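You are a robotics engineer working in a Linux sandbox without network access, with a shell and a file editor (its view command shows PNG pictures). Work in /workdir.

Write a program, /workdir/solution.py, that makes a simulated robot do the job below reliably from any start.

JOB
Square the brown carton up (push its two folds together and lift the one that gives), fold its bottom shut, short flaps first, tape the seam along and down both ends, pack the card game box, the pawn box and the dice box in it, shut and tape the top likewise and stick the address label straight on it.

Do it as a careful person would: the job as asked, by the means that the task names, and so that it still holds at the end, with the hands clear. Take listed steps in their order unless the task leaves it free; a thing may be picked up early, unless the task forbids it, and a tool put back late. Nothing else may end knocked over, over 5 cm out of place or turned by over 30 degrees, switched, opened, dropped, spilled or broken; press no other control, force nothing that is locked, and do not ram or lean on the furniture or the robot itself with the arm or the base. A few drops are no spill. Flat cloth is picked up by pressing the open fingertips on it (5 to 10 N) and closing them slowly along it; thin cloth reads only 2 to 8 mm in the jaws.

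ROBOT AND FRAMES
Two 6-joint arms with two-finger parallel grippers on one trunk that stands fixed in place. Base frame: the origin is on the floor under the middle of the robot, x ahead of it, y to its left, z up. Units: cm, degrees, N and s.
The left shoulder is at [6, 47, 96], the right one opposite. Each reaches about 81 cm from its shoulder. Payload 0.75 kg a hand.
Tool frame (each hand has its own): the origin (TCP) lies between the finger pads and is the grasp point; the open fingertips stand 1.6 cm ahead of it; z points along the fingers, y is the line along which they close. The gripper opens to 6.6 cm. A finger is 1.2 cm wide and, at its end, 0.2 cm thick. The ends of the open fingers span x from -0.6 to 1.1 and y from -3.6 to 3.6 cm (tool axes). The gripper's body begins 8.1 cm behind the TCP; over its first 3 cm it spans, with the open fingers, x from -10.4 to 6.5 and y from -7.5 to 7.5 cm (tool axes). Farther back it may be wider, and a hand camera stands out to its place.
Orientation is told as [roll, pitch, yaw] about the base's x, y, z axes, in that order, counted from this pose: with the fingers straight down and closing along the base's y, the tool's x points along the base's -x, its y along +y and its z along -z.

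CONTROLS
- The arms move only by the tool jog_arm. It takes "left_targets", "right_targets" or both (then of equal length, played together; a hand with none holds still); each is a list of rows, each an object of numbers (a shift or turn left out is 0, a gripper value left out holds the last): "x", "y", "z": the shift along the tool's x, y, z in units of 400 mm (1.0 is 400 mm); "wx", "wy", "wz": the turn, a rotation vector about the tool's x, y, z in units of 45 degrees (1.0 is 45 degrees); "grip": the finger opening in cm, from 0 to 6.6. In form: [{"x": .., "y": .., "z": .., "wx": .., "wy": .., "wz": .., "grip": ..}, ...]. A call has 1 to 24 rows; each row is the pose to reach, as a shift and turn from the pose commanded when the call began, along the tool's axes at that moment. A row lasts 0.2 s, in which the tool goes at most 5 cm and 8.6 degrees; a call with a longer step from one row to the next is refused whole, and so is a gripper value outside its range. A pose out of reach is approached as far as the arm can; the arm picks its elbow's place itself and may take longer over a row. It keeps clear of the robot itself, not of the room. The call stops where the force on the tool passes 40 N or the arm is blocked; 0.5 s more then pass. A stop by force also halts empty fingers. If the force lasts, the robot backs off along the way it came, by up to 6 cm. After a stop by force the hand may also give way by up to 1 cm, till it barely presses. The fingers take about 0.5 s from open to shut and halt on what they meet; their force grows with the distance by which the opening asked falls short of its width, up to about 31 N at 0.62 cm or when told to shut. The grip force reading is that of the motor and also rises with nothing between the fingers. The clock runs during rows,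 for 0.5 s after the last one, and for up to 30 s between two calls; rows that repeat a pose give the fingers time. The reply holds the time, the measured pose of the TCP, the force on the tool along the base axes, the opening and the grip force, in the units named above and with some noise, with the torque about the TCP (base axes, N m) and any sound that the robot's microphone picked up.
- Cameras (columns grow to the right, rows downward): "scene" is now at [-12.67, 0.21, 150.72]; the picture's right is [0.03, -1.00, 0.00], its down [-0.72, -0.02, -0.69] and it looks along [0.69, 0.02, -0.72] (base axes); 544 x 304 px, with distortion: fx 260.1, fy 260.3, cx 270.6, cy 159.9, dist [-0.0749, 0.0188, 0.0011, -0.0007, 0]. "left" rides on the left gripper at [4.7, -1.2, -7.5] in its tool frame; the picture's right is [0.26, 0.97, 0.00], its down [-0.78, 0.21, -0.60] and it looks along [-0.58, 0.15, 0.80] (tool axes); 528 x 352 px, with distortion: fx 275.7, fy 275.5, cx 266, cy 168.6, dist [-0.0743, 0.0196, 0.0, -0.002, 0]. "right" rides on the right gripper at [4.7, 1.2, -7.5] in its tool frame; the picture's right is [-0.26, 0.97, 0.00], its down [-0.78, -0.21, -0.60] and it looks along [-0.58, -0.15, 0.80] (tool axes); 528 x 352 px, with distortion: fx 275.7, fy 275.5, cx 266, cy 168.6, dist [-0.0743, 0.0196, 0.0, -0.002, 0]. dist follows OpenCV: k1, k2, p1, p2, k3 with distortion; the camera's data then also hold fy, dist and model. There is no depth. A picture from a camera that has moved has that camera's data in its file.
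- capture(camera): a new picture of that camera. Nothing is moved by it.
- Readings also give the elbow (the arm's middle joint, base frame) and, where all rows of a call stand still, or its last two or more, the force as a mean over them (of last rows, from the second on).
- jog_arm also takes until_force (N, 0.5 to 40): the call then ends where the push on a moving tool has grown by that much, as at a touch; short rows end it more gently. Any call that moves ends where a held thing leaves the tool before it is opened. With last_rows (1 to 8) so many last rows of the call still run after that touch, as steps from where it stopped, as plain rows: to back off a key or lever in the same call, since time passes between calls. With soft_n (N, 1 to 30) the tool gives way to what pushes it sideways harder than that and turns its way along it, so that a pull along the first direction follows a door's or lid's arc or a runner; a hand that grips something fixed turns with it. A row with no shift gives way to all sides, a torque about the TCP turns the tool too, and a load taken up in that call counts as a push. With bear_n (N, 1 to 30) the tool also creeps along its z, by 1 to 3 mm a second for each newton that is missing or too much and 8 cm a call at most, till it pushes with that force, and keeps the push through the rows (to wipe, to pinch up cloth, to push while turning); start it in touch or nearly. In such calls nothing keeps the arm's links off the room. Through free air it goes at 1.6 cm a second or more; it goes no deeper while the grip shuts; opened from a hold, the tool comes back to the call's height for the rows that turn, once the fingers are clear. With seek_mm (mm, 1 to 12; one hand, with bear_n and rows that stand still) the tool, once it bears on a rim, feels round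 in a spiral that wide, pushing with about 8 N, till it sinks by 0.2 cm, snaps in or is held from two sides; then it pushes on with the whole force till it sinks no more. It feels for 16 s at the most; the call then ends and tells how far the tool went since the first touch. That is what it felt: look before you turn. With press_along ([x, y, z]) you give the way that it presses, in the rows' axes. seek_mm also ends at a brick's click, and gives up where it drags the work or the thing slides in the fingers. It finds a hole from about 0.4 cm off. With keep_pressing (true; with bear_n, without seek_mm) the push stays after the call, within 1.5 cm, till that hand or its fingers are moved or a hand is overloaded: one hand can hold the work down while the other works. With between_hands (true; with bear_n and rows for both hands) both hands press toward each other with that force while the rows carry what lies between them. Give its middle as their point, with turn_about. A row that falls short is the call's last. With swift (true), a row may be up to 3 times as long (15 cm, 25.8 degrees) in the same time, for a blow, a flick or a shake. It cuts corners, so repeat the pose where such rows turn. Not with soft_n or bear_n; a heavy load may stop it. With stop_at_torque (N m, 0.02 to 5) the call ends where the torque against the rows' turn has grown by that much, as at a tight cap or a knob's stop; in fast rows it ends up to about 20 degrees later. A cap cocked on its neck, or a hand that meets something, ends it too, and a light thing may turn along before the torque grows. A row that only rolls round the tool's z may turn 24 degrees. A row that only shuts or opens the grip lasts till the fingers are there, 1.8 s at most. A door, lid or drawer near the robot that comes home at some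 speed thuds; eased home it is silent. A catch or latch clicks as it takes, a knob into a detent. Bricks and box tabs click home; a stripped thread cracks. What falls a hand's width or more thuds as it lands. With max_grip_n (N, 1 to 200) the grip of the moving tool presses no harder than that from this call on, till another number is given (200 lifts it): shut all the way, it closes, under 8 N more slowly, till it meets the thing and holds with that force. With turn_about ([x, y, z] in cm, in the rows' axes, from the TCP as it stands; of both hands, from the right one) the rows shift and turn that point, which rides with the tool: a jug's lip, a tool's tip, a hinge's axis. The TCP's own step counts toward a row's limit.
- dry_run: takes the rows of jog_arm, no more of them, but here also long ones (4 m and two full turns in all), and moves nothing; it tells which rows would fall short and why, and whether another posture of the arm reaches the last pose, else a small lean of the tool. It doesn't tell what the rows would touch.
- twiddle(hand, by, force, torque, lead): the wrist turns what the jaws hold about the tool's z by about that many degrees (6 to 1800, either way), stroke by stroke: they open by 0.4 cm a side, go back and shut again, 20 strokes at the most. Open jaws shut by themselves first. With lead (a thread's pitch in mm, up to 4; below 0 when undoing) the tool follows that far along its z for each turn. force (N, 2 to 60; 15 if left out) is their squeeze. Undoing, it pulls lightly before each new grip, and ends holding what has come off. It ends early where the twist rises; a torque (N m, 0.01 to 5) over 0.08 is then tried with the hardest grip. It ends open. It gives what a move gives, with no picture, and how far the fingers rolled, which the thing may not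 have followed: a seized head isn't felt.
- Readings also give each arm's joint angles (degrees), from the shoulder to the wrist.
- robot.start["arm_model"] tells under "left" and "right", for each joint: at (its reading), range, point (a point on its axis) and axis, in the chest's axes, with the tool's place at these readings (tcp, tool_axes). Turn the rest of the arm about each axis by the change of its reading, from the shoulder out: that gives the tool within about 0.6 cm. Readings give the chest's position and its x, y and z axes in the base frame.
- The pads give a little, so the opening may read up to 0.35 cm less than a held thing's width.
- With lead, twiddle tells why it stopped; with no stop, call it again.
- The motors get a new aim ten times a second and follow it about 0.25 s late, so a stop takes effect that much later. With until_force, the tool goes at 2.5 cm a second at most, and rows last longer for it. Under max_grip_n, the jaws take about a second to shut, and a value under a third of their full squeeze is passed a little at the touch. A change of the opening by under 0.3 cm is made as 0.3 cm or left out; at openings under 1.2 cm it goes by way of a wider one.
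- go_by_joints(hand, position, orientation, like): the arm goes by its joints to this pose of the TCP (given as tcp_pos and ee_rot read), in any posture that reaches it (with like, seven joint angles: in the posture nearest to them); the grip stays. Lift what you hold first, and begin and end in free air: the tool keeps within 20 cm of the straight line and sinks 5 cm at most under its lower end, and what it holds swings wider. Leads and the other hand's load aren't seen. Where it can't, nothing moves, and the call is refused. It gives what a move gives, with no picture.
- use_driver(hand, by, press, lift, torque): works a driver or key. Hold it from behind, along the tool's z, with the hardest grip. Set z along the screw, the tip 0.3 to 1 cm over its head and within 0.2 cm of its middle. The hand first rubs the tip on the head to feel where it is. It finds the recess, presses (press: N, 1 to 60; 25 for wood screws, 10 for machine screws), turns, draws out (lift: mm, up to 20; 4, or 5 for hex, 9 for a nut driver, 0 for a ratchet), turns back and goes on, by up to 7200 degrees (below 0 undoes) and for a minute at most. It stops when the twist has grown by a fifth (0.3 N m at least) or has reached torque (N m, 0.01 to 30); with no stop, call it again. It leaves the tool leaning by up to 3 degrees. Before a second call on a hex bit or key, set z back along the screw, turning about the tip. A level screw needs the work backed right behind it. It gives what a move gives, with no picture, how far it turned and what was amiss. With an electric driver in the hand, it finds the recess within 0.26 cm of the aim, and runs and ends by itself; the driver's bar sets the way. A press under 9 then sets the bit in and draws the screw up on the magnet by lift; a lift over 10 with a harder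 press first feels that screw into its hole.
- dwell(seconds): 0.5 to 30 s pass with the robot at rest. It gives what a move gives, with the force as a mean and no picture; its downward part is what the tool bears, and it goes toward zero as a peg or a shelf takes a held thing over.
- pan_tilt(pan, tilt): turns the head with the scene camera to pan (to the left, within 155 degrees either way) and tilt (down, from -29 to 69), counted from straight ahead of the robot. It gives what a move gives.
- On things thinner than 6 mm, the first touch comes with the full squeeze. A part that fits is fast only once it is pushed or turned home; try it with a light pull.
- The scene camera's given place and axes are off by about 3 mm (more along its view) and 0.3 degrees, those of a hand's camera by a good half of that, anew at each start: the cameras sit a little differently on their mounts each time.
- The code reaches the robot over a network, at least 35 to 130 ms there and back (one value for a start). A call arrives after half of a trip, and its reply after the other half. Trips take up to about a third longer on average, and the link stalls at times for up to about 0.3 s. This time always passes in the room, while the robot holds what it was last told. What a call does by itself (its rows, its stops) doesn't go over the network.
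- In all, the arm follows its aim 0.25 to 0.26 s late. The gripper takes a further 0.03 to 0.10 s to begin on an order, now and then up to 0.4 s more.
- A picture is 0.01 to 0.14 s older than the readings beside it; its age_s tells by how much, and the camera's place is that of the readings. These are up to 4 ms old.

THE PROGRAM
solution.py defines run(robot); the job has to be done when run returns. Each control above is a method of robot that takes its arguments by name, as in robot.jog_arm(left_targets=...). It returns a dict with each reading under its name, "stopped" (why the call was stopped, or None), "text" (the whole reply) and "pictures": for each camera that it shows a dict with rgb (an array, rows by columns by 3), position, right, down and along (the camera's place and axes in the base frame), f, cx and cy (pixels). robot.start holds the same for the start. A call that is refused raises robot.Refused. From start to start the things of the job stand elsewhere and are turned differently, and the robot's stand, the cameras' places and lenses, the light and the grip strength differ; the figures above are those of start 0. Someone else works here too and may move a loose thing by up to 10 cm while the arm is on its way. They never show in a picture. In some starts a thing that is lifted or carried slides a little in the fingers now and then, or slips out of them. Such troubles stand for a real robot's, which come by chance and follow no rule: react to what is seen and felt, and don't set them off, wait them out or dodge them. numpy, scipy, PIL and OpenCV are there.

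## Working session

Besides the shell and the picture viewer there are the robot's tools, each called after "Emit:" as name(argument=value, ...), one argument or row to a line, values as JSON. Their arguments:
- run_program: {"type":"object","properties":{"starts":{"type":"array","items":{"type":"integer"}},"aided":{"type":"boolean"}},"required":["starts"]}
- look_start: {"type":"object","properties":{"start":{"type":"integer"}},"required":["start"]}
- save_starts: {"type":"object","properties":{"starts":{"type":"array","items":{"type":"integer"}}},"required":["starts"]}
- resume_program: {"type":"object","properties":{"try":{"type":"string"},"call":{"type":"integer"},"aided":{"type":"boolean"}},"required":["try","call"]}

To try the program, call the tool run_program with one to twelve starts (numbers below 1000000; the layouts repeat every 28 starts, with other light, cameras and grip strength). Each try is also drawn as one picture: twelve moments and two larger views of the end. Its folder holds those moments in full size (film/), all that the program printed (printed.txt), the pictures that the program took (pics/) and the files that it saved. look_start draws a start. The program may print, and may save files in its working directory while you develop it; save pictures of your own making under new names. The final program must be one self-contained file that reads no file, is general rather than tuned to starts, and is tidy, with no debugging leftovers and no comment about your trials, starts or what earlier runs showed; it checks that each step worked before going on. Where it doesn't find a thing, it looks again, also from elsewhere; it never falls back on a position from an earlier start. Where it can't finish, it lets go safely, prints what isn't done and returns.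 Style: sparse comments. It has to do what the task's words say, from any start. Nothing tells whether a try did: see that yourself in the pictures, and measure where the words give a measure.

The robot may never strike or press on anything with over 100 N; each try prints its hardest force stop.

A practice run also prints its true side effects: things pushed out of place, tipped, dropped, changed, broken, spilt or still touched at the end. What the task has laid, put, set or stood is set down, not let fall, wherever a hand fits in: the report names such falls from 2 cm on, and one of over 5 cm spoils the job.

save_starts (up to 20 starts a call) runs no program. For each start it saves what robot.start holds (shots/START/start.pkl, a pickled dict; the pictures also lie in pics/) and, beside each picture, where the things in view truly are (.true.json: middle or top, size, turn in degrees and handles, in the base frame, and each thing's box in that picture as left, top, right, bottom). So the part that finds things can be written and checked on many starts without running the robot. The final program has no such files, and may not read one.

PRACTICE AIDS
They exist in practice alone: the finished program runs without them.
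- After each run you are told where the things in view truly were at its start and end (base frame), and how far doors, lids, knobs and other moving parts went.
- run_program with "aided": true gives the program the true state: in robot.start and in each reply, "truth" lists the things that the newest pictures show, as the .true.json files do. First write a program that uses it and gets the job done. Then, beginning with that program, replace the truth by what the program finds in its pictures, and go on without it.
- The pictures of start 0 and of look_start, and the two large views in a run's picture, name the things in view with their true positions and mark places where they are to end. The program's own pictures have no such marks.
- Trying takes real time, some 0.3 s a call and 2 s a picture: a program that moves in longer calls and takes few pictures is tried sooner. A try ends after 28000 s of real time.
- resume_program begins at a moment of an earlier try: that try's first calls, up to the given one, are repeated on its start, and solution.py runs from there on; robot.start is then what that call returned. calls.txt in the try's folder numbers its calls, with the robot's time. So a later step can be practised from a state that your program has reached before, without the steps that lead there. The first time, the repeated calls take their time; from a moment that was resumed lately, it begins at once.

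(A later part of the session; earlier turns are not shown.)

```bash
cd /workdir && cat src/90_dev.py; cat lib.py | head -80; ls runs/095_start102; ls runs/095_start102/film runs/095_start102/pics; cat tmp/f3.py
```

```text
import pickle, os, sys, time
np.set_printoptions(linewidth=200, suppress=True, precision=2)


class Spy:
    """Dev only: counts calls, logs replies and snapshots the job before each call."""
    def __init__(s, robot, n=0):
        s.r, s.n, s.job, s.snaps, s.log, s.start, s.Refused, s.truth, s.pics = robot, n, None, {}, [], robot.start, robot.Refused, {}, {}
        s.note(robot.start); s.cases = []
    def note(s, r):
        s.fresh = {t['name']: t for t in r.get('truth', [])}; s.truth.update(s.fresh)
    def snap(s):
        if s.job is not None:
            d = {k: v for k, v in s.job.__dict__.items() if k not in ('robot', 'arms', 'planned') and k != 'seen' and not isinstance(v, Camera)}
            s.snaps[s.n] = pickle.dumps(pack(d))
    def __getattr__(s, name):
        def call(**kw):
            s.snap(); r = getattr(s.r, name)(**kw); s.n += 1; s.note(r)
            e = {k: v for k, v in r.items() if k not in ('pictures', 'text', 'truth')}
            e.update(n=s.n, call=name, kw={k: v for k, v in kw.items() if 'targets' not in k}, truth=dict(s.fresh), fn=[f.name for f in __import__('traceback').extract_stack()[-6:-1]])
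            if r.get('stopped'): P('STOPPED', name, r['stopped'])
            for line in r.get('text', '').split('\n')[:0 if r.get('heard') == 'rip' else 99]:
                if 'sound' in line or 'heard' in line: P('SOUND', line)
            for c, p in r.get('pictures', {}).items(): s.pics[s.n] = (c, p)
            s.log.append(e); s.last = r
            return r
        return call


def pack(o):
    if isinstance(o, dict): return {k: pack(v) for k, v in o.items()}
    if type(o) in (list, tuple): return type(o)(pack(v) for v in o)
    if type(o).__name__ in CLASSES: return {'__class__': type(o).__name__, **pack(o.__dict__)}
    return o
def unpack(o):
    if isinstance(o, dict) and '__class__' in o:
        c = globals()[o['__class__']]; x = c.__new__(c); x.__dict__.update({k: unpack(v) for k, v in o.items() if k != '__class__'}); return x
    if isinstance(o, dict): return {k: unpack(v) for k, v in o.items()}
    if type(o) in (list, tuple): return type(o)(unpack(v) for v in o)
    return o
CLASSES = [k for k, v in list(globals().items()) if isinstance(v, type) and v.__module__ == __name__]
LINES = []
HELP = False
PATIENCE = 99
def P(*a):
    LINES.append(f'[{SPY.n}] ' + ' '.join(str(np.round(x, 2)) if isinstance(x, (np.ndarray, float)) else str(x) for x in a))
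def print(*a): P('PRINT', *a)
def T(*names):
    for k, t in SPY.truth.items():
        if any(n in k for n in names): P('  T' if k in SPY.fresh else '  t(old)', k.replace('brown carton', 'bc'), *[f'{a}={t[a]}' for a in ('centre', 'yaw', 'tilt', 'now', 'axis') if a in t])
def ANG():
    f = {k[13:]: t['now'] for k, t in SPY.fresh.items() if 'now' in t}
    w = [v if 'back' not in k else 180 - v for k, v in f.items() if 'wall' in k]
    P('  wall', round(w[0], 1) if w else None, *[e + ' ' + ' '.join(f"{s[0]}={f[f'{s} {e} flap']:.0f}" for s in ('left', 'right', 'front', 'back') if f'{s} {e} flap' in f) for e in ('bottom', 'top')])
def Q(*arms):
    for a in arms: P(a.name, 'q', a.joints)
def S(*arms):
    for a in arms: P(a.name[0], 'tip', np.round(a.pose @ (1.6 * Z), 1), 'miss', np.round(a.pose.minus(a.goal), 1), 'F', a.force, 'w', a.opening)


def run(robot):
    global SPY, RESUME
    if RESUME and ' ' in RESUME[0]:
        def gap_(c):
            r, n = c.split(':'); e = [e for e in pickle.load(open(f'/workdir/runs/{r}/dev.pkl', 'rb'))['log'] if e['n'] <= int(n) and 'clock' in e][-1]
            return abs(e['clock'] - robot.start['clock'])
        c = min(RESUME[0].split(), key=gap_).split(':'); RESUME = (c[0], int(c[1]))
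    t0 = time.time()
    SPY = Spy(robot, RESUME[1] if RESUME else 0)
    if RESUME:
        old = pickle.load(open(f'/workdir/runs/{RESUME[0]}/dev.pkl', 'rb'))
        job = Job.__new__(Job); job.__dict__.update(unpack(pickle.loads(old['snaps'][RESUME[1]]))); job.robot = SPY; job.__dict__.setdefault('sounds', '')
        for a in (job.left, job.right):
            for k, v in dict(cargo=np.zeros((0, 3)), adrift=False, held=None, trail=[], squeeze=0).items(): a.__dict__.setdefault(k, v)
        job.arms = (job.left, job.right); job.__dict__.setdefault('maybe', ())
        if 'backdrop' in old: job.backdrop = unpack(old['backdrop'])
        SPY.snaps = {k: v for k, v in old['snaps'].items() if k <= RESUME[1]}
        for e in old['log']:
            if e['n'] <= RESUME[1]:
                SPY.truth.update(e['truth']); SPY.log.append(e)
                if sum('brown carton ' in k for k in e['truth']) > 5: SPY.seen = e['truth']
    else:
        job = Job(SPY)
    SPY.job = job
    try:
        experiment(job)
    except Exception:
        import traceback; P(traceback.format_exc())
    SPY.snap()
    pickle.dump(dict(snaps=SPY.snaps, log=SPY.log, pics=SPY.pics, cases=SPY.cases, backdrop=pack(getattr(job, 'backdrop', None))), open('dev.pkl', 'wb'))
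    P('real time', time.time() - t0)
    open('log.txt', 'w').write('\n'.join(LINES) + '\n')


SIDES = ('left', 'right', 'back', 'front')
def true_carton(job, like=None, fresh=None):
    f = {k[13:]: t for k, t in (fresh or SPY.fresh).items() if k.startswith('brown carton ') and 'now' in t}
    old = {k[13:]: t for k, t in SPY.truth.items() if k.startswith('brown carton ') and 'now' in t}
    w = [t['now'] if 'back' not in k else 180 - t['now'] for k, t in [*f.items(), *old.items()] if 'wall' in k]
    c = Carton(Pose(), w[0]); a, b = [], []
    if 'brown carton' in (fresh or SPY.fresh): f['front wall'] = dict((fresh or SPY.fresh)['brown carton'])
    for k, t in f.items():
        side = SIDES.index(k.split()[0])
        if 'wall' in k: m, _, _, n = c.wall(side); a.append(m + 0.2 * n); b.append(t['centre'])
        else:
            h, d, _ = c.flap(side, t['now'], 1 if 'top' in k else -1); a += [h, h + 4 * d]; b += [t['pivot'], t['centre']]
    a, b = np.array(a), np.array(b)
    assert len(a) > 3
    R = Rotation.align_vectors(b - b.mean(0), a - a.mean(0))[0].as_matrix()
    w_ = W(job) @ Pose(b.mean(0) - R @ a.mean(0), R); p, R = w_.p, w_.R
    sx, sz = max(itertools.product((1, -1), (1, -1)), key=lambda s: np.trace(like.pose.R.T @ R @ np.diag([s[0], s[0] * s[1], 3 * s[1]])))
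    names = SIDES[:2][::sx] + SIDES[2:][::sx * sz]
    flaps = [{**old, **f}.get(f"{n} {'top' if sz > 0 else 'bottom'} flap", {}).get('now', np.nan) for n in names]
    return Carton(Pose(p, R @ np.diag([sx, sx * sz, sz])), w[0] if sz > 0 else 180 - w[0], np.where(np.isnan(flaps), like.flaps, flaps), like.sealed)
def true_offset(job):
    t = SPY.truth['packing board']['centre']
    return np.r_[job.board.p[:2] - t[:2], 0]
def W(job):
    t = SPY.truth['packing board']
    return job.board @ flat_pose(*t['centre'][:2], job.board.yaw + wrap(t['yaw'] + 90 - job.board.yaw, 180)).inv()
def CS(c): return f'{np.round(c.pose.p, 1)} yaw {c.pose.yaw:.1f} ' + (f'z {c.pose.R[:, 2]} ' if c.pose.R[2, 2] < 0.9997 else '') + f'th {c.angle:.1f} {np.round(c.flaps)}'
def TC(job, look=True):
    if look: job.picture('scene')
    if not SPY.fresh: return job.carton
    try: c = true_carton(job, job.carton); P('  C', CS(c)); return c
    except Exception: P('  C?')
def true_box(job, name):
    t = SPY.truth[name]; return W(job) @ flat_pose(*t['centre'][:2], t['yaw'] + 90)
def true_gun(job):
    t = next((t for k, t in SPY.truth.items() if 'tape gun' in k), None)
    K = W(job) @ flat_pose(*t['centre'][:2], t['yaw'], 78.8) if t else job.board @ flat_pose(-0.5, -31.6, 10.4, 2.9)
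    return K @ Pose((14.15, -5.1, 0))
def held_gun(j):
    t = next((t for k, t in SPY.fresh.items() if 'tape gun' in k), None)
    if not t: return None
    K = W(j).inv() @ j.right.pose @ GUN_GRIP.inv()
    def f(x):
        G = K.nudged(x)
        return np.r_[(G @ vec(-14.15, 5.1, 0) - t['centre']) / 0.03, (G @ vec(-23.4, 3.35, 0) - t['handles'][0]) / 0.04, (np.degrees(np.arccos(G.R[2, 2])) - t['tilt']) / 0.3, wrap(G.yaw - t['yaw']) / (0.3 + 0.05 / np.hypot(*G.R[:2, 0])), x[:3] / 3]
    return W(j) @ K.nudged(least_squares(f, np.zeros(6)).x)
def GT(j):
    G = held_gun(j)
    if G: d = GUN_GRIP @ j.right.pose.inv() @ G; P('  G roller', np.round(d.p, 1), 'turn', np.round(turn_of(d.R)), j.right.opening)
def true_pose(j, name):
    if name == 'tape gun': return true_gun(j)
    p = true_box(j, 'address label' if name == 'label' else name); return p
def TP(j, name, pose):
    full = next((k for k in SPY.truth if name in k and 'feeder' not in k), None)
    if not pose: return P('  see', name, f'NONE q{j.seen[0]:.2f}')
    if not full: return P('  see', name, pose.p[:2], round(pose.yaw), f'q{j.seen[0]:.2f}')
    d = pose.minus(true_pose(j, name)); P('  see', name, f'q{j.seen[0]:.2f} err', np.round(d[3:5], 1), round(wrap(d[2], 180)), '' if full in SPY.fresh else '(old)')
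def TROUBLE(j):
    import traceback; P('   at', *[f.name for f in traceback.extract_tb(sys.exc_info()[2])][1:]); j.picture('scene'); SPY.troubles = SPY.__dict__.get('troubles', 0) + 1
    if SPY.troubles > PATIENCE: raise RuntimeError('enough')
def TS(j, c, like, sides):
    SPY.cases.append((SPY.n, pack(like), sides))
    try:
        t = true_carton(j, like); d = (c or like).pose.minus(t.pose); e = f'err {np.round(d[3:5], 1)} {d[2]:.1f} th{(c or like).angle - t.angle:+.0f} {np.round((c or like).flaps - t.flaps)}'
    except Exception: e = ''
    P('  see', c and CS(c), f'q{j.seen[0]:.2f}', e)
    if e and HELP and (not c or np.abs(d[3:5]).max() > 1 or abs(d[2]) > 4 or np.abs(c.flaps - t.flaps).max() > 20): P('  TRUTH USED', CS(t)); return t
    return c
def draw(seen, size=330, evidence=False):
    q, sight, shape = seen; cam = sight.camera
    if not shape: return cv2.resize(cam.image.astype(np.uint8), (size, size))
    uv = cam.project(shape[0]); c = (uv.max((0, 1)) + uv.min((0, 1))) / 2; k = size / (np.ptp(uv, axis=(0, 1)).max() * 1.25 + 10)
    im = cam.image
    if evidence: im = im * 0.4 + (cv2.resize(sight.evidence, im.shape[1::-1])[..., None] + 1) * 75
    im = cv2.warpAffine(im, np.c_[np.eye(2) * k, size / 2 - k * c], (size, size), flags=cv2.INTER_CUBIC).clip(0, 255).astype(np.uint8)
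    for f, w in zip(*shape):
        for i in range(4):
            pts = np.linspace(f[i], f[(i + 1) % 4], 14)
            for p in cam.project(pts)[in_view(cam.pose.p, pts, shape[0]) & (w[i] > 0)]: cv2.circle(im, tuple(np.round((p - c) * k + size / 2).astype(int).tolist()), 1, (0, 255, 255), -1)
    cv2.putText(im, f'{q:.2f}', (3, 14), 0, 0.5, (255, 255, 0), 1); return im
def sheet(tiles, cols=5, name='/workdir/tmp/m.png'):
    tiles = tiles + [0 * tiles[0]] * (-len(tiles) % cols)
    cv2.imwrite(name, np.vstack([np.hstack(tiles[i:i + cols]) for i in range(0, len(tiles), cols)])[..., ::-1])
ROLL = []
def TR(s, push):
    G = held_gun(s.body)
    if push.any() or SPY.last.get('heard'):
        p = s.top.inv() @ G.p if G else s.roller(); ROLL.append(f"({p[0]:.1f},{p[1]:.1f},{p[2]:.1f}){SPY.last.get('heard', '')[:1].upper()}")
def DROP(j, name): pass
def INSIDE(j):
    floor = flat_pose(*j.carton.pose.p[:2], j.carton.pose.yaw)
    P('  boxes', *[f"{n[0]} {np.round(floor.inv() @ W(j) @ SPY.fresh[n]['centre'], 1)} {wrap(SPY.fresh[n]['yaw'] + 90 - floor.yaw, 180):.0f}/{SPY.fresh[n]['tilt']}" for n in BOXES if n in SPY.fresh and n not in j.things])
# offline access to the library: from lib import *
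import glob, pickle, os, functools
exec(''.join(open(f).read() for f in sorted(glob.glob('/workdir/src/[1-9]*.py'))))
del print
@functools.lru_cache(4)
def load(run): return pickle.load(open(min(glob.glob(f'/workdir/runs/{run}*'), key=len) + '/dev.pkl', 'rb'))
class SPY: n = 0; truth = {}; fresh = {}
def snap(run, n):
    """The job as it was after call n, and that call's picture if any."""
    old = load(run)
    j = Job.__new__(Job); j.__dict__.update(unpack(pickle.loads(old['snaps'][n]))); j.arms = (j.left, j.right)
    for a in j.arms: a.__dict__.setdefault('cargo', np.zeros((0, 3)))
    j.__dict__.setdefault('things', {})
    if old.get('backdrop'): j.backdrop = unpack(old['backdrop'])
    else:
        src = old if 5 in old['pics'] else load('007'); c = Camera(*src['pics'][min(src['pics'])]); j.backdrop = c
    SPY.truth = {}; SPY.n = n
    for e in old['log']:
        if e['n'] <= n: SPY.truth.update(e['truth']); SPY.fresh = e['truth']
    cam = None
    if n in old['pics']:
        cam = Camera(*old['pics'][n]); cam = cam.at(cam.pose if cam.name == 'scene' else getattr(j, cam.name).camera_pose())
    return j, cam
def flush(): print('\n'.join(re.sub(r' +', ' ', l) for l in LINES)); LINES.clear()
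def dsnap(n, call=None):
    old = pickle.load(open(f'/workdir/tmp/dry{n}/dev.pkl', 'rb')); j = Job.__new__(Job); j.__dict__.update(unpack(pickle.loads(old['snaps'][call or max(old['snaps'])]))); j.arms = (j.left, j.right); return j
calls.txt
dev.pkl
film
film.png
log.txt
pics
printed.txt
solution.py
runs/095_start102/film:
00_0s.png
01_15s.png
02_26s.png
03_34s.png
04_44s.png
05_54s.png
06_69s.png
07_77s.png
08_89s.png
09_103s.png
10_114s.png
11_121s.png

runs/095_start102/pics:
000_left.json
000_left.png
000_right.json
000_right.png
000_scene.json
000_scene.png
007_scene.json
007_scene.png
009_right.json
009_right.png
010_left.json
010_left.png
013_right.json
013_right.png
014_left.json
014_left.png
016_right.json
016_right.png
017_left.json
017_left.png
022_scene.json
022_scene.png
023_scene.json
023_scene.png
027_scene.json
027_scene.png
032_scene.json
032_scene.png
037_scene.json
037_scene.png
041_scene.json
041_scene.png
046_scene.json
046_scene.png
051_scene.json
051_scene.png
055_scene.json
055_scene.png
060_scene.json
060_scene.png
065_scene.json
065_scene.png
069_scene.json
069_scene.png
import sys; sys.path.insert(0,'/workdir')
from lib import *
for a in sys.argv[1:]:
    run,b=a.split(':'); b=int(b); log={e['n']:e for e in load(run)['log']}
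    j,_=snap(run,b-5); C=true_carton(j,j.carton).pose
    print(run,b)
    for n in (b-4,b-3,b-2,b-1,b+1,b+2,b+3):
        j,_=snap(run,n); s=''
        for arm in j.arms:
            s+=f" | {arm.name[0]} tip {np.round(C.inv()@arm.pose@(1.6*Z),1)} goal {np.round((C.inv()@arm.goal@(1.6*Z))[1:],1)} F {np.round(C.R.T@arm.force,0)} st {np.round(arm.strain[[0,3,4]],1)}"
        print(n,re.sub(r' +',' ',s))
```

```bash
cd /workdir && sed -n 330,729p src/60_steps.py
```

```text
        self.tidy_gun()
        poses = easiest()
        self.reach(arm, poses[0], poses[1:], grip=6.6)
        self.gun_taken = self.confirm(arm, 'tape gun')
        self.gun_way = easiest()
        self.reach(arm, self.gun_way[0], self.gun_way[1:])
        self.move(arm, self.gun_way[1].shifted(4.5 * Z), speed=8, grip=5.5)
        self.settle(arm)
        self.confirm(arm, 'tape gun', close=True)
        self.lower(arm, 'tape gun', self.gun_way[1])
        self.seize(arm, 'tape gun', 1.7, 3.2, 12)
        del self.things['tape gun']
        arm.load = (0.2, GUN_GRIP.inv() @ vec(-15, 4.5, 0))
        self.move(arm, *self.gun_way[2:-1], speed=6)
        self.grip(arm, 0)
        arm.load, arm.cargo = (0.35, GUN_GRIP.inv() @ vec(-12, 4.5, 0)), GUN_GRIP.inv() @ GUN_OUTLINE
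        self.move(arm, self.gun_way[-1], speed=8)
        aside = np.r_[-14, arm.goal_joints[1:]]
        self.way_back = [np.r_[aside[:5], -65], aside, arm.goal_joints]
        self.glide(arm, aside, self.way_back[0])

    def return_gun(self):
        arm = self.right
        self.glide(arm, *self.way_back)
        self.move(arm, self.gun_way[-2].shifted(0.2 * Z), speed=6)
        arm.load, arm.cargo = (0.2, GUN_GRIP.inv() @ vec(-15, 4.5, 0)), np.zeros((0, 3))
        self.grip(arm, 0, 12)
        self.move(arm, *self.gun_way[-3:0:-1], speed=6)
        self.release(arm, 5.5)
        self.note('tape gun', self.gun_taken)
        self.move(arm, arm.goal.shifted(9 * Z), speed=8)

    def lay_tape(self, strip):
        def make_way():
            beside = strip.top @ tip((0, 6.4, 0.2), pointing(-60, 38), (0.55, 0, 1.6))
            self.move(self.left, self.left.goal.shifted(2 * Z), beside.shifted(2 * Z), grip=4, speed=10)
            self.hold(beside)

        self.move(self.right, strip.top @ gun_at(16, -3, 90, -14) @ GUN_GRIP, speed=12)
        strip.aside -= 0.3
        strip.hover('far', -4.1, 2.4, speed=10)
        strip.run('far', (-4.1, -1.2))
        strip.aside += 0.3
        strip.go(13.8, 2.8, 88)
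        strip.hover('top', 8.8, 1.3)
        strip.run('top', (8.8, 6.0, 3.2, 0.6, -2.0, -4.5, -7.0, -9.6), make_way)
        strip.go(-13.8, 3.2, 26, speed=8)
        strip.aside += 0.4
        strip.hover('near', -0.9, 1.0)
        strip.run('near', (-0.9, -3.3))
        self.heard('snap')
        strip.go(-16.5, -2, 26, speed=8)
        for z in (4, 8, 12):
            strip.go(-18, z, 45, speed=8)
            if self.heard('snap'):
                break

    def tape(self):
        strip, trail = Strip(self, self.carton.rim), self.right.trail.copy()
        try:
            self.lay_tape(strip)
        finally:
            strip.leave()
            self.right.trail = trail
            self.move(self.left, self.left.goal.shifted(4 * Z), speed=8)
            GT(self) #dev
            try:
                if self.right.held:
                    self.return_gun()
            except Failed as trouble:
                print(trouble)
                self.let_go()

    def seal(self):
        try:
            self.fold_long_flaps()
        except Jammed:
            self.let_go()
            if max(self.see_carton(LONG_SIDES).flaps[2:]) < 20:
                for side in ENDS:
                    self.crease(side)
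            self.fold_long_flaps()
        try:
            self.take_gun()
            if not self.gun_seated():
                self.return_gun()
                self.take_gun()
        except Failed:
            self.move(self.left, self.left.goal.shifted(5 * Z), speed=8)
            raise
        GT(self) #dev
        self.tape()
        if self.see_carton([list(LONG_SIDES)]).flaps[RIGHT_SIDE] < 67:
            raise Failed('the tape does not hold the flaps')
        self.carton.flaps[2:] = 90

    def flip(self):
        """Turns the carton over between both hands, whose open fingers straddle two opposite edges."""
        was, depth = self.carton, 2.3
        if was.sealed:
            return
        corner = was.wall(NEAR_END)[0] + was.wall(LEFT_SIDE)[0] + heading(-45) * (3.3 - CARD * 2 ** 0.5)
        axis, (x, y), low = unit(-corner), self.spot(30, -16).p[:2], TABLE + HIGH / 2 + CARD + depth
        start = was.pose.shifted(-depth * Z)
        stages = [(0, start), (0, start.shifted(3 * Z))]
        stages += [(t, flat_pose(x, y, -40 - 8 * t, TABLE + 21 - 3 * t)) for t in np.linspace(0, 1, 13)]
        stages += [(1, flat_pose(x, y, -48, low + up)) for up in (2, 0)]

        def hand(arm, stage, off=0.0, up=0.0):
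            t, frame = stage
            dip = 20 * cosd(180 * t) - 17 if arm is self.left else 33 * cosd(180 * t) + 3
            inward = heading(-45) * arm.side
            touch = arm.side * corner - inward * (off + 0.55 * abs(sind(dip)))
            frame = frame.turned(frame.R @ axis * 180 * t).shifted(up * Z)
            return frame @ tip(touch, aim(inward * cosd(dip) - Z * sind(dip), heading(45)))

        def carry(stages, force=7.0, off=0.0, up=0.0, speed=8):
            self.drive({arm: [hand(arm, stage, off, up) for stage in stages] for arm in self.arms}, speed, spin=25,
                       push={arm: stages[-1][1].R @ axis * force * arm.side for arm in self.arms})

        for arm in (self.right, self.left):
            self.reach(arm, hand(arm, stages[0], 5, 5), [hand(arm, stage) for stage in stages], grip=6.6)
        self.watch_carton()
        carry(stages[:1], 0, off=3.5)
        carry(stages[:1], 0, off=0.5, speed=5)
        carry(stages[:1], speed=3)
        yaw = -48 + 2 * np.degrees(np.arctan2(axis[1], axis[0]))
        self.expect(Carton.standing(x, y, yaw, 180 - was.angle, sealed=True), was)
        for part in (stages[1:2], stages[2:6], stages[6:11], stages[11:-1]):
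            carry(part)
            TC(self); P('closed in', self.closed_in(part[-1][1].R @ axis)) #dev
            if self.closed_in(part[-1][1].R @ axis) > 2.5:
                raise Failed('the carton slipped from between the hands')
        carry(stages[-1:], speed=4)
        carry(stages[-1:], 0)
        carry(stages[-1:], 0, off=4, speed=6)
        carry(stages[-1:], 0, off=6, up=5)
        if not self.see_carton().sealed:
            raise Failed('the carton has not been turned over')

    def box_grips(self, arm, name, pose, tilts=(15,), rolls=(0,), offsets=(0,)):
        """The ways, in the box's frame, in which this hand can take it there, with their cost; the best first."""
        width, height = BOXES[name][1:]
        grips, opening = [], arm.opening
        arm.opening = min(width + 1.8, 6.6)
        for way, tilt, roll, offset in itertools.product((0, 180), tilts, rolls, offsets):
            low = max(0.3 + 0.55 * sind(tilt) + arm.opening / 2 * abs(sind(roll)), height - 2.1)
            grip = tip((offset + (height / 2 - low) * sind(tilt), 0, low), turn(X * roll) @ pointing(0, 90 - tilt))
            grip = grip.turned(Z * way, np.zeros(3))
            track, cost = arm.best_track([(pose @ grip).shifted(8 * Z), pose @ grip])
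            room = -1 if track is None else self.room(arm, track, ('table', name)).min()
            if room > 0.1 and arm.stretch(pose @ grip) < MOST_STRETCH - 0.3:
                grips.append((cost / 10 + tilt / 20 + abs(roll) / 4 + abs(offset) + 3 / min(room, 3), arm, grip))
        arm.opening = opening
        return sorted(grips, key=lambda choice: choice[0])

    def pick(self, arm, name, grip):
        width, pose = BOXES[name][1], self.things[name].pose
        self.lookout(arm, pose.p + 2 * Z, [(pose @ grip).shifted(8 * Z), pose @ grip])
        pose = self.confirm(arm, name)
        self.reach(arm, (pose @ grip).shifted(8 * Z), [pose @ grip], speed=12)
        self.move(arm, (pose @ grip).shifted(3.5 * Z), speed=10, grip=min(width + 1.8, 6.6))
        self.settle(arm, within=0.12)
        self.confirm(arm, name, close=True)
        self.lower(arm, name, pose @ grip)
        self.seize(arm, name, width - 0.6, width + 0.6, 10)
        arm.cargo, arm.load = Block(grip.inv(), *BOUNDS[name][1:]).points(), (0.08, np.zeros(3))
        out = self.out_from_under_label(self.things.pop(name))
        self.move(arm, *(arm.goal.shifted(shift) for shift in (3.4 * Z, 3.4 * Z + out, 8 * Z + out)), speed=10)

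    def out_from_under_label(self, box):
        """The shift after which this box can be lifted past the label's free end."""
        label = self.things['label'].pose
        x, y, _ = (label.inv() @ box.points(4)).T
        return -label.R @ X * np.clip(x[np.abs(y) < 5.3] + 7.5, 0, 5).max(initial=0)

    def put(self, arm, name, pose):
        self.move(arm, pose.shifted(1.5 * Z), speed=7)
        self.move(arm, pose, speed=3)
        S(arm) #dev
        self.release(arm, min(BOXES[name][1] + 1.4, 6.6))

    def relay_place(self, name, arm, grip):
        """A free place on the board where this hand can put the box for the right one to take."""
        kept, places = self.things.pop(name), []
        for x, y, yaw in itertools.product(range(28, 50, 3), range(-9, 13, 3), (25, 55, 85, -95, -125, -155)):
            pose = flat_pose(x, y, yaw)
            outline = Block(pose, *BOUNDS[name][1:]).points(3)
            room = min(block.distance(outline).min() for key, block in self.things.items() if key != 'table')
            if room > 2 and (np.abs(self.board.inv() @ outline)[:, :2] < MAT).all() and np.hypot(x - 6, y + 47) < 65:
                places.append((np.hypot(x - 35, y - 2) - 2 * min(room, 5), pose))
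        self.things[name], best = kept, (np.inf, None)
        for _, pose in sorted(places, key=lambda place: place[0]):
            cost = self.effort(arm, [(pose @ grip).shifted(8 * Z), pose @ grip], name)
            grips = self.box_grips(self.right, name, pose) if cost < 40 else []
            if grips and cost / 10 + grips[0][0] < best[0]:
                best = (cost / 10 + grips[0][0], pose)
            if best[0] < 5:
                break
        return best[1]

    def draw_nearer(self, name):
        """Drags a box that no hand can grip toward the robot, with the fingertips pressed on its top."""
        pull = 5 * unit(vec(35, 8, TABLE) - self.things[name].pose.p)
        top = self.things[name].pose.p + Z * BOXES[name][2] - unit(pull) * 0.35 * BOXES[name][1]
        ways = [(arm, [tip(top + shift, pointing(-arm.side * azimuth, dip)) for shift in (6 * Z, 0, pull, pull + 6 * Z)])
                for arm in self.arms for azimuth in (10, 40, 70) for dip in (45, 60, 75)]
        arm, poses = min(ways, key=lambda way: self.effort(*way, name))
        P('draw', arm.name, to_rpy(poses[0].R)) #dev
        self.reach(arm, poses[0], poses[1:], grip=0)
        self.move(arm, poses[1], speed=5)
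        self.move(arm, *poses[1:3], speed=4, push={arm: -4 * Z})
        self.move(arm, poses[3], speed=8)

    def relay(self, name):
        """Brings the box to where the right hand, which alone reaches into the carton, can take it well."""
        grips = [choice for arm in self.arms for choice in self.box_grips(
            arm, name, self.things[name].pose, (0, 15, 30, 42), (0, -9, 9, -17, 17), (0, -1.8, 1.8))]
        for _, arm, grip in sorted(grips, key=lambda choice: choice[0])[:6]:
            place = self.relay_place(name, arm, grip)
            if place:
                break
        else:
            self.draw_nearer(name)
            raise Failed(f'the {name} was out of reach')
        P(name, 'relay', arm.name, place.p, place.yaw, to_rpy(grip.R), grip.p) #dev
        self.park(*(other for other in self.arms if other is not arm))
        self.pick(arm, name, grip)
        self.reach(arm, (place @ grip).shifted(8 * Z), [place @ grip])
        self.put(arm, name, place @ grip)
        self.move(arm, arm.goal.shifted(8 * Z), speed=8)
        self.note(name, place)
        self.park(self.left)

    def way_in(self, seated, roll):
        """Poses down to a rolled one in the carton. The gripper's rail barely fits, so one end goes in after the other."""
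        floor, side = flat_pose(*self.carton.pose.p[:2], self.carton.pose.yaw), np.sign(roll)
        stops = [(z, 12 * side, aside * side) for z, aside in ((23, 0), (15.5, 0.7), (12.3, 0.7), (11, -0.6), (9, -0.6))]
        return [floor @ seated.turned(X * roll, seated @ (-9 * Z)).shifted(vec(0, aside, z - seated.p[2]))
                for z, roll, aside in (*stops, (seated.p[2], roll, 0))]

    def put_in(self, name):
        arm, (level, roll) = self.right, STOWAGE[name]
        self.swivel(self.spot(-90, -26))
        camera = next(self.views(self.arms))
        for other in BOXES:
            if other in self.things:
                self.find(other, camera=camera)
        grips = self.box_grips(arm, name, self.things[name].pose)
        if not grips or grips[0][0] > 6:
            self.relay(name)
            grips = self.box_grips(arm, name, self.things[name].pose)
        if not grips:
            raise Failed(f'the right hand cannot take the {name}')
        self.pick(arm, name, grips[0][2])
        poses = arm.easiest(self.way_in(Pose(level * Z, turn(Z * yaw)) @ grips[0][2], roll) for yaw in (0, 180))
        self.enter(poses)
        DROP(self, name) #dev
        self.put(arm, name, poses[-1])
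        self.move(arm, poses[-2], poses[0], speed=8)
        inside = self.shows_inside(name)
        self.see_carton()
        if not inside and self.locate(self.picture('scene'), name):
            raise Failed(f'the {name} is not in the carton')

    def enter(self, poses, **options):
        arm = self.right
        self.reach(arm, poses[0], poses[1:], **options)
        self.watch_carton(slack=0.9)
        self.move(arm, poses[1], speed=8)
        self.settle(arm, within=0.12)
        self.move(arm, *poses[2:5], speed=4)
        S(arm) #dev

    def push_aside(self):
        """Pushes the first box against a long wall with the shut fingers."""
        def sweep(yaw):
            def down(z, roll):
                return self.way_in(tip((0, 0, z), pointing(yaw, 75)), roll)
            return [*down(3.5, -20), down(0.8, -20)[-1], down(1.4, 1)[-1], down(1.25, 10)[-1], down(3.5, -3)[-1]]

        poses = self.right.easiest(map(sweep, (0, 180)))
        self.enter(poses, grip=0)
        self.move(self.right, *poses[5:], speed=3.5)
        S(self.right) #dev
        self.move(self.right, poses[4], poses[0], speed=8)
        self.grip(self.right, 6.6)
        self.see_carton()

    def pack(self, name):
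        """The boxes go side by side and the dice on the pawns, low enough for the short flaps to swing past them."""
        if name in self.things or not self.fallen_in(name):
            self.put_in(name)
        if name == 'card game box':
            self.push_aside()

    def peel_label(self):
        arm = self.left
        self.find('label')
        label = self.things['label'].pose
        self.reach(arm, label @ pinch(-13, 8) @ Pose(5 * X), [label @ pinch(-4.4, 0)], grip=6.6)
        label = self.confirm(arm, 'label')
        self.move(arm, label @ pinch(-7.5, 0.2), speed=6, grip=3)
        self.settle(arm, within=0.12)
        self.move(arm, label @ pinch(-4.4, 0.2), speed=4)
        self.seize(arm, 'label', -1, 0.6)
        self.move(arm, *(label @ pose for pose in PEEL), speed=3)
        LT(self) #dev
        seen = self.locate(self.picture('scene'), 'label', label)
        if seen and np.linalg.norm(seen.p - label.p) < 2:
            raise Failed('the label is still on its feeder')
        P('feeder', self.seen[0]) #dev
        del self.things['label']
        arm.cargo = np.array([(x, 2.5, 11.5) for x in (-3.8, 3.8)])

    def dab(self, x, opening):
        """Presses on the label with both fingertips; wiping would drag the carton along."""
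        arm, touch = self.right, self.carton.rim @ LABEL_PLACE @ tip((x, 0, 0), pointing(0, 90))
        self.move(arm, arm.goal.shifted(0.8 * Z), touch.shifted(0.8 * Z), speed=6, grip=opening)
        self.move(arm, touch, speed=3, push={arm: -6 * Z})

    def lay_label(self):
        """Lays the label on a flap from its far end on; the right hand holds it there while the left lets go."""
        left, right = self.arms
        place = self.see_carton(arms=[right]).rim @ LABEL_PLACE
        self.reach(left, place @ PEEL[-1], [place @ PEEL[0]])
        self.move(left, place @ pinch(-2.2, 8.5), speed=6)
        self.settle(left, within=0.12)
        self.watch_carton(slack=1.6)
        LT(self) #dev
        self.move(left, *(place @ pose for pose in PEEL[-2::-1]), speed=4)
        left.empty()
        above, *ends = (place @ pose for pose in OVER_LABEL)
        self.reach(right, above, ends, grip=4)
        self.dab(3.5, 4)
        self.grip(left, 1.5)
        self.move(left, place @ pinch(-8, 1.5), speed=3)
        self.move(left, place @ pinch(-15, 6), speed=8)
        self.park(left)
        self.move(right, above, speed=8)

    def label_on_carton(self):
        """The label's pose on the carton's top, if it is there."""
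        rim = self.see_carton().rim
        label = self.locate(self.picture('scene'), 'label', rim @ LABEL_PLACE)
        TP(self, 'label', label) #dev
        return label and rim.inv() @ label

    def stick_label(self):
        if 'label' in self.things or not self.label_on_carton():
            self.peel_label()
            self.lay_label()
        above, *ends = (self.carton.rim @ LABEL_PLACE @ pose for pose in OVER_LABEL)
        self.reach(self.right, above, ends)
        for way, opening in ((-1, 2.0), (1, 5.6)):
            for x in np.linspace(-4.8, 4.8, 7):
                self.dab(way * x, opening)
        self.move(self.right, self.right.goal.shifted(6 * Z), speed=8)
        label = self.label_on_carton()
        TC(self, False); T('address') #dev
        if not label:
            raise Failed('the label is not on the carton')
        if abs(label.yaw) > 8:
            print(f'The label sits {abs(label.yaw):.0f} degrees askew.')

    def close_end(self):
        self.insist(self.fold_short_flaps, ENDS)
        for side in ENDS:
            self.insist(partial(self.crease, side))
        self.insist(self.seal, LONG_SIDES)
        self.insist(self.tidy_gun)

    def set_up(self):
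        self.insist(partial(self.square_up, iter((12, 14, 16, 16))))
        self.insist(partial(self.stand_up, self.spot(-60)))

    def stages(self):
        return {'finding the things': self.survey,
                'squaring the carton up': self.set_up,
                'shutting and taping its bottom': self.close_end,
                'turning it over': partial(self.insist, self.flip),
                **{f'packing the {name}': partial(self.insist, partial(self.pack, name), tries=7) for name in BOXES},
                'shutting and taping its top': self.close_end,
                'sticking the label on': partial(self.insist, self.stick_label)}


def run(robot):
    job = Job(robot)
    stages = job.stages()
    for name in list(stages):
        try:
            stages[name]()
        except Exception as trouble:
            print(f'Stopped: {trouble}. Not done: {", ".join(stages)}.')
            with contextlib.suppress(Failed, robot.Refused):
                job.let_go()
                job.park(*job.arms)
            return
        del stages[name]
    print('The carton is packed, taped and labelled.')
```

```bash
cd /workdir && cat src/50_station.py src/40_carton.py
```

```text
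BOXES = {'card game box': vec(9.0, 5.6, 2.2), 'pawn box': vec(7.0, 5.2, 3.0), 'dice box': vec(5.8, 4.0, 2.0)}
COLOURS = {'tape gun': 'blue', 'label': 'white', 'card game box': 'green', 'pawn box': 'blue', 'dice box': 'red',
           'carton': 'brown'}
# For each rigid thing: how high its frame lies over the board, and its corners in that frame.
BOUNDS = {'tape gun': (2.9, (-29.5, -1.2, -2.9), (1.2, 11.4, 2.7)), 'label': (7.5, (-5.7, -3.8, -0.05), (5.7, 3.8, 0)),
          **{name: (0, size * (-0.5, -0.5, 0), size * (0.5, 0.5, 1)) for name, size in BOXES.items()}}


def coloured_shape(name):
    """Faces and edge weights of the part of a thing that has its colour: of the gun, the handle and the hub."""
    if name != 'tape gun':
        return box_faces(*BOUNDS[name][1:]), np.full((6, 4), 0.25 if name == 'label' else 0.5)
    hub = [vec(-10.5, 6, 2.6) + 3.7 * np.array([0 * X, *(heading(a + b) for b in (0, 22.5, 45))]) for a in range(0, 360, 45)]
    return np.vstack([box_faces((-29.5, 2.1, -1.6), (-16.5, 4.6, 1.6)), hub]), np.array([[0.5] * 4] * 6 + [[0, 1, 1, 0]] * 8)


class Station(Body):
    """Finds the things on the board and keeps track of them."""
    vain_looks = 0

    def look(self, arm, slack=0.7, learn=True):
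        """A picture of this hand's camera, placed by the board's lines where they show."""
        camera = self.picture(arm.name).at(arm.camera_pose())
        found = locate_camera(camera, self.board, slack)
        if found is None:
            return camera
        if learn:
            arm.learn(*found)
        expected = np.diag(np.repeat([0.6 * slack, 0.3 * slack], 3) ** 2)
        change = expected @ np.linalg.solve(expected + found[1], found[0].minus(arm.camera_pose()))
        return camera.at(arm.camera_pose().nudged(change))

    def park(self, *arms):
        for arm in arms:
            pose = Pose((24, 52 * arm.side, 108), DOWN)
            if np.linalg.norm(pose.p - arm.goal.p) > 2:
                self.reach(arm, pose)

    def views(self, arms):
        """Pictures of the board, from the head and then from the hands that are free to move."""
        self.park(*arms)
        yield self.picture('scene')
        yield self.picture('scene')
        for arm in arms:
            for y in (28, 8) if arm is self.left else (-42, -18):
                self.reach(arm, Pose((30, y, 112), DOWN), grip=6.6)
                yield self.look(arm)
            self.park(arm)

    def get_bearings(self):
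        for arm in self.arms:
            self.jump(arm, arm.solve(Pose((30, 38 * arm.side, 108), DOWN), arm.joints)[0])
        self.park(*self.arms)
        for pan, tilt in ((-12, 50), (0, 45), (-25, 55)):
            self.take(self.robot.pan_tilt(pan=pan, tilt=tilt))
            self.backdrop = self.picture('scene')
            self.board = find_board(self.backdrop)
            if self.board:
                break
        else:
            raise Failed('the packing board was not found')
        self.things['leaflet'] = Block(self.board, (24, -60, 0), (60, 60, 26))
        views = {self.right: [((40, -42, 100), (0, 20, 0)), ((45, -30, 97), (20, 0, 90)), ((40, -18, 99), (10, -5, -50))],
                 self.left: [((36, 22, 100), (-10, 20, 0)), ((45, 22, 99), (-5, 0, -90)), ((40, 16, 99), (-25, 0, 40))]}
        for k in range(3):
            self.drive({arm: [Pose(poses[k][0], from_rpy(poses[k][1]))] for arm, poses in views.items()}, spin=40)
            for arm in views:
                self.look(arm, slack=(3, 1.5, 1.5)[k])
        for arm in views:
            if np.sqrt(np.diag(arm.doubt)[:6]).max() > 1.5:
                raise Failed(f'the {arm.name} camera could not be placed on the board')

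    def hidden(self, camera):
        """The pixels that the robot may cover."""
        solids = []
        for arm in self.arms:
            if camera.name == arm.name:
                solids += [arm.pose @ finger_points(arm.opening, side, 0.15) for side in (-1, 1)]
            elif camera.name == 'scene':
                points, radii = arm.hull(arm.joints + arm.errors[:6])
                solids += [arm.pose @ HAND, *(arm.pose @ finger_points(arm.opening, side, 0.5) for side in (-1, 1))]
                solids += [middle + 5 * np.vstack([camera.pose.R.T, -camera.pose.R.T]) for middle in points[radii > 0]]
        return camera.covered(solids)

    def sight(self, camera, name):
        mat = self.board @ (np.random.default_rng(0).uniform(-1, 1, (3000, 3)) * (*MAT, 0))
        colours = np.nan_to_num(camera.sample(mat))
        colours = colours[(saturation(colours) < 0.3) & (colours.min(1) > 40)]
        grey = np.median(colours, 0) if len(colours) > 20 else np.full(3, 110.0)
        evidence = likeness(camera, COLOURS[name], grey)
        if name == 'carton' and camera.name == 'scene':
            # Wood is brown too, so beside the mat only what has changed counts.
            change = cv2.GaussianBlur(np.log((camera.image + 10) / (self.backdrop.image + 10)), (0, 0), 0.7)
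            change = np.linalg.norm(change - np.median(change, (0, 1)), axis=-1)
            wood = likeness(self.backdrop, 'brown', grey) > -0.5
            wood &= ~camera.covered([Block(self.board, (-MAT[0], -MAT[1], 0), (*MAT, 0)).points()])
            evidence[wood] = np.minimum(evidence, np.clip(4 * change - 0.8, -0.5, 0.5))[wood]
        if name == 'carton' and 'tape gun' in self.things:
            evidence[camera.covered([Block(self.things['tape gun'].pose, (-16, 0, -2.9), (-5, 12, 2.7)).points()])] *= 0.1
        if name == 'pawn box' and 'tape gun' in self.things:
            parts = np.split(self.things['tape gun'].pose @ coloured_shape('tape gun')[0].reshape(-1, 3), [24])
            evidence[cv2.dilate(camera.covered(parts).astype(np.uint8), np.ones((5, 5))) > 0] = -1
        return Sight(camera, evidence, self.hidden(camera))

    def note(self, name, pose):
        self.things[name] = Block(pose, *BOUNDS[name][1:])
        if name == 'label':
            self.things['feeder'] = Block(pose, (-3.4, -6, -7.5), (8.6, 6, 0))

    def locate(self, camera, name, near=None):
        """The pose of a thing that lies level, near a given one or anywhere on the board; None if it doesn't show."""
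        sight, (faces, weights) = self.sight(camera, name), coloured_shape(name)
        if near:
            faces, weights, z = faces[:6], weights[:6], near.p[2]
            groups = [[(*near.p[:2], near.yaw + yaw) for yaw in (range(-90, 90, 15) if name in BOXES else [0])]]
        else:
            middle, z = faces[:6].mean((0, 1)), TABLE + BOUNDS[name][0]
            groups = [[(*(p - turn(Z * yaw) @ middle)[:2], yaw) for yaw in range(-90, 270 if name == 'tape gun' else 90, 15)]
                      for p in sight.patches(self.board, z + middle[2], np.ptp(faces[:6], axis=(0, 1))[:2].mean())]
        fits = [flat_pose(*search(lambda x: sight.score(flat_pose(*x, z) @ faces, weights), guesses, vec(0.7, 0.7, 7)), z)
                for guesses in groups]
        if name == 'label' and not near:
            # Unlike a patch of sun, the label has the black front of its feeder under it.
            fits = [pose for pose in fits if camera.sample(pose @ np.linspace((-3.4, -3, -5), (-3.4, 3, -5), 9)).mean() < 55]
        pose = max(fits, key=lambda pose: sight.quality(pose @ faces), default=None)
        self.seen = (sight.quality(pose @ faces), sight, (pose @ faces, weights)) if pose else (0, sight, None) #dev
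        return pose if pose and sight.quality(pose @ faces) > (0.45 if near else 0.8 if name == 'label' else 0.65) else None

    def find(self, name, arms=None, camera=None):
        """Looks whether the thing is still where it was, and else for its new place."""
        was = self.things[name].pose if name in self.things else None
        for camera in itertools.chain([camera] if camera else [], self.views(self.arms if arms is None else arms)):
            pose = was and self.locate(camera, name, was)
            if pose and np.linalg.norm(pose.p - was.p) < 1.2:
                return
            pose = self.locate(camera, name)
            TP(self, name, pose) #dev
            if pose:
                return self.note(name, pose)
        raise Failed(f'the {name} was not found')

    def lookout(self, arm, target, then):
        """Brings the hand to where its camera has the target in full view, if it can, turned as for the poses to come."""
        for way, after in ((0, then), (0, []), (60, []), (-60, []), (180, [])):
            upright = turn(Z * (way + (0, 45, -45)[self.vain_looks % 3])) @ aim(-Z, then[0].R[:, 1])
            poses = [tip(target, upright @ turn(-Y * tilt), arm.eye @ (distance * Z))
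                     for tilt in (10, 0, -15, 25) for distance in (22, 27)]
            costs = [self.effort(arm, [pose, *after[:1]]) + arm.best_track([pose, *after])[1] / 2 + k
                     for k, pose in enumerate(poses)]
            if min(costs) < np.inf:
                break
        self.reach(arm, poses[np.argmin(costs)], after, grip=6.6)

    def confirm(self, arm, name, close=False):
        """The exact pose of a thing that this hand's camera has to see about where it was."""
        was, middle = self.things[name].pose, coloured_shape(name)[0][:6].mean((0, 1))
        pose = self.locate(self.picture(arm.name).at(arm.camera_pose()) if close else self.look(arm), name, was)
        TP(self, name, pose) #dev
        self.vain_looks = 0 if pose or close else self.vain_looks + 1
        if pose:
            self.note(name, pose)
        slack = 2 if not close else 0.8 if name in BOXES else 1.1
        if not pose or np.linalg.norm(pose @ middle - was @ middle) > slack or abs(pose.minus(was)[2]) > 10 * slack:
            raise Failed(f'the {name} has moved')
        return pose

    def gun_seated(self):
        """Whether the held handle looks as wide as it does when it is deep between the fingers."""
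        camera = self.picture('right').at(self.right.camera_pose())
        band = Block(self.right.pose @ GUN_GRIP.inv(), (-19.5, 1.35, 1.3), (-17.5, 5.35, 1.3)).points(20)
        width = 4 * np.mean(camera.sample(band, likeness(camera, 'blue', 110)) > -0.3)
        P('  handle', width) #dev
        return width > 1.72

    def expect(self, carton, *maybe):
        """Notes how the carton should be now, and how else it may be if the step has failed."""
        self.carton, self.maybe, self.things['carton'] = carton, maybe, carton.block()
        return carton

    def locate_carton(self, camera, like, sides=()):
        """Score and state of a carton that lies or stands as the given one does; fits the flaps of these sides."""
        sight, flaps = self.sight(camera, 'carton'), like.flaps.copy()
        frame, steps = like.pose if like.upright else like.base, vec(1, 1, 4, 5)
        play = 2.4 if like.sealed or min(flaps[:2]) > 55 else 65
        expected = vec(*frame.p[:2], frame.yaw, like.angle)

        def made(x):
            if like.upright:
                return Carton.standing(*x[:3], np.clip(x[3], 90 - play, 90 + play), flaps, like.sealed)
            return Carton.lying(flat_pose(*x[:3]), np.clip(x[3], 2, 135))

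        def score(x):
            surprise = np.r_[5 * np.tanh((x - expected) / steps / 3), 7 * np.tanh((flaps - like.flaps) / 20)]
            return sight.score(*made(x).shape()) - surprise @ surprise

        def flap_score(side, angle):
            flaps[side] = angle
            return score(x)

        x = search(score, expected + np.array(list(itertools.product((-1.2, 0, 1.2), repeat=4))) * steps, steps)
        if sight.quality(made(x).shape()[0]) < 0.75 or np.abs((x - expected) / steps).max() > 2:
            angles = {like.angle, 90 - play * 0.6, 90 + play * 0.6} if like.upright else (4, 30, 55, 80)
            guesses = [(*(self.board @ vec(a, b, 0))[:2], frame.yaw + yaw, angle) for a in range(-16, 13, 4)
                       for b in range(-20, 25, 4) for yaw in range(-45, 46, 15) for angle in angles]
            x = max(x, search(score, guesses, 2 * steps), key=score)
        for side in 2 * sides:
            flaps[side] = max(range(-21, 112 if side in ENDS else 91, 3), key=lambda angle: flap_score(side, angle))
            x = climb(score, x, steps / 2)
        self.seen = sight.quality(made(x).shape()[0]), sight, made(x).shape() #dev
        return (score(x), made(x)) if sight.quality(made(x).shape()[0]) > 0.5 else (-np.inf, None)

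    def see_carton(self, sides=(), arms=None):
        self.things['carton'] = self.carton.block()
        for camera in self.views(self.arms if arms is None else arms):
            fits = [self.locate_carton(camera, like, sides) for like in (self.carton, *self.maybe)]
            carton = max(fits, key=lambda fit: fit[0])[1]
            if self.maybe: P('  scores', [round(f[0], 0) for f in fits]); self.locate_carton(camera, carton or self.carton) #dev
            carton = TS(self, carton, carton or self.carton, sides) #dev
            if carton:
                return self.expect(carton)
        raise Failed('the carton was not found')

    def shows_inside(self, name):
        """Whether the right hand's camera sees this box in the open carton; glare may hide it from one place."""
        arm, top = self.right, self.carton.rim.shifted(FLAP * Z)
        for eye in ((-5, 0, 15), (3, 3, 15)):
            poses = [top @ Pose(R=turn(Z * way)) @ tip(eye, pointing(0, 112), arm.eye.p) for way in (0, 180)]
            self.reach(arm, min(poses, key=lambda pose: self.effort(arm, [pose])), grip=6.6)
            camera = self.picture(arm.name).at(arm.camera_pose())
            inside = camera.covered([Block(self.carton.pose, (-10, -7.5, 0), (10, 7.5, 0)).points()])
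            inside &= (camera.image.max(-1) > 45) & ~self.hidden(camera)
            count = (self.sight(camera, name).coarse[inside] > (-0.9 if COLOURS[name] == 'green' else 0.45)).sum()
            P('  inside', count); INSIDE(self) #dev
            if count > 300:
                return True
        return False

    def fallen_in(self, name):
        """Looks for a box that has left the hand, and tells whether it is in the carton."""
        if self.shows_inside(name):
            return True
        self.find(name)
        if self.carton.block().distance(self.things[name].pose.p + Z) < 0:
            del self.things[name]
        return name not in self.things

    def watch_carton(self, sides=(), slack=1.2):
        """Looks at the carton past the hands, which stay where they are; it has to be about as expected."""
        seen = self.locate_carton(self.picture('scene'), self.carton, sides)[1]
        seen = TS(self, seen, self.carton, sides) #dev
        miss = (seen or self.carton).pose.minus(self.carton.pose)
        if np.linalg.norm(miss[3:]) > slack or abs(miss[2]) > 5 * slack:
            raise Failed('the carton has moved')
        return seen or self.carton

    def survey(self):
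        self.get_bearings()
        camera = next(self.views(self.arms))
        for name in BOUNDS:
            self.find(name, camera=camera)
        self.gun_home = self.things['tape gun'].pose
        self.expect(Carton.lying(self.board, 2))
        self.see_carton()

    def spot(self, azimuth, y=-14):
        """Where the carton can stand, turned this way, nearest to where the hands work best."""
        others = [block.points(4) for name, block in self.things.items() if name in (*BOUNDS, 'feeder')]

        def cost(pose):
            room = Carton(pose).block().distance(np.vstack([*others, np.zeros(3)])).min()
            overhang = max(0, -10.5 - (self.board.inv() @ pose.p)[0])
            return np.hypot(1.5 * (pose.p[0] - 43), pose.p[1] - y) + 5 * max(0, 2.5 - room) + 5 * overhang

        return min((flat_pose(a, b, azimuth) for a in range(39, 50) for b in range(y - 8, y + 11)), key=cost)


LONG, WIDE, HIGH, FLAP, CARD = 22.0, 16.0, 10.0, 8.0, 0.4
FAR_END, NEAR_END, LEFT_SIDE, RIGHT_SIDE = range(4)
ENDS, LONG_SIDES = (FAR_END, NEAR_END), (LEFT_SIDE, RIGHT_SIDE)
LYING = np.array([[0.0, 0, 1], [1, 0, 0], [0, 1, 0]])


class Carton:
    """Its frame lies in the middle of the tube: x along the seam, z toward the end that is worked on."""

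    def __init__(self, pose, angle=90.0, flaps=(0, 0, 0, 0), sealed=False):
        self.pose, self.angle, self.flaps, self.sealed = pose, angle, vec(*flaps), sealed

    @classmethod
    def lying(cls, base, angle):
        """Lying on a long wall; the base frame is under the middle of that wall, with x along the tube."""
        return cls(base @ Pose((0, -WIDE / 2 * cosd(angle), CARD + WIDE / 2 * sind(angle)), LYING), angle)

    @classmethod
    def standing(cls, x, y, yaw, angle, flaps=(0, 0, 0, 0), sealed=False):
        return cls(flat_pose(x, y, yaw, TABLE + HIGH / 2 + 0.05 + (CARD / 2 if sealed else FLAP)), angle, flaps, sealed)

    @property
    def upright(self):
        return self.pose.R[2, 2] > 0.7

    @property
    def base(self):
        return self.pose @ Carton.lying(Pose(), self.angle).pose.inv()

    @property
    def rim(self):
        return self.pose @ Pose(Z * HIGH / 2)

    def other_end(self):
        return Carton(self.pose @ Pose(R=turn(180 * X)), 180 - self.angle)

    def variants(self, sides):
        """The same carton with each of these flaps upright or sprung halfway back."""
        for angles in itertools.product((0, 55), repeat=len(sides)) if sides else ():
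            other = Carton(self.pose, self.angle, self.flaps, self.sealed)
            other.flaps[list(sides)] = angles
            yield other

    def wall(self, side):
        """Middle of the wall's inner face, half its length, its direction and its outward normal."""
        slant, sign = vec(-cosd(self.angle), sind(self.angle), 0), 1 - 2 * (side % 2)
        if side >= LEFT_SIDE:
            return sign * slant * WIDE / 2, LONG / 2, X, sign * Y
        return sign * X * LONG / 2, WIDE / 2, slant, sign * np.cross(slant, Z)

    def flap(self, side, angle, end=1):
        """Middle of the flap's hinge, the way to its free edge and its outward normal."""
        middle, _, _, normal = self.wall(side)
        hinge = middle + normal * CARD / 2 + end * Z * (HIGH / 2 + (0.04 if side >= LEFT_SIDE else -0.3))
        return hinge, end * Z * cosd(angle) - normal * sind(angle), normal * cosd(angle) + end * Z * sind(angle)

    def shape(self):
        faces, weights = [], []
        for side, angle in enumerate(self.flaps):
            (_, half, along, normal), (hinge, way, _) = self.wall(side), self.flap(side, angle)
            span, corner = along * (2 * half + CARD), hinge - along * (half + CARD / 2)
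            foot = -Z * (hinge[2] + HIGH / 2 + (CARD / 2 if self.sealed else FLAP))
            covered = side < LEFT_SIDE and min(self.flaps[2:]) > 70
            faces += [parallelogram(corner + normal * CARD / 4, span, foot), parallelogram(corner, span, way * FLAP)]
            weights += [(min(abs(angle) / 30, 1), 0.5, 1, 0.5),
                        vec(0, 0.6, side < LEFT_SIDE or angle < 84, 0.6) * (not covered)]
        return self.pose @ np.array(faces), np.array(weights)

    def block(self):
        x, y = LONG / 2 + CARD + WIDE / 2 * abs(cosd(self.angle)), CARD + WIDE / 2 * sind(self.angle)
        below, above = CARD if self.sealed else FLAP, max(CARD, FLAP * cosd(self.flaps).max())
        return Block(self.pose, (-x, -y, -HIGH / 2 - below), (x, y, HIGH / 2 + above))
```

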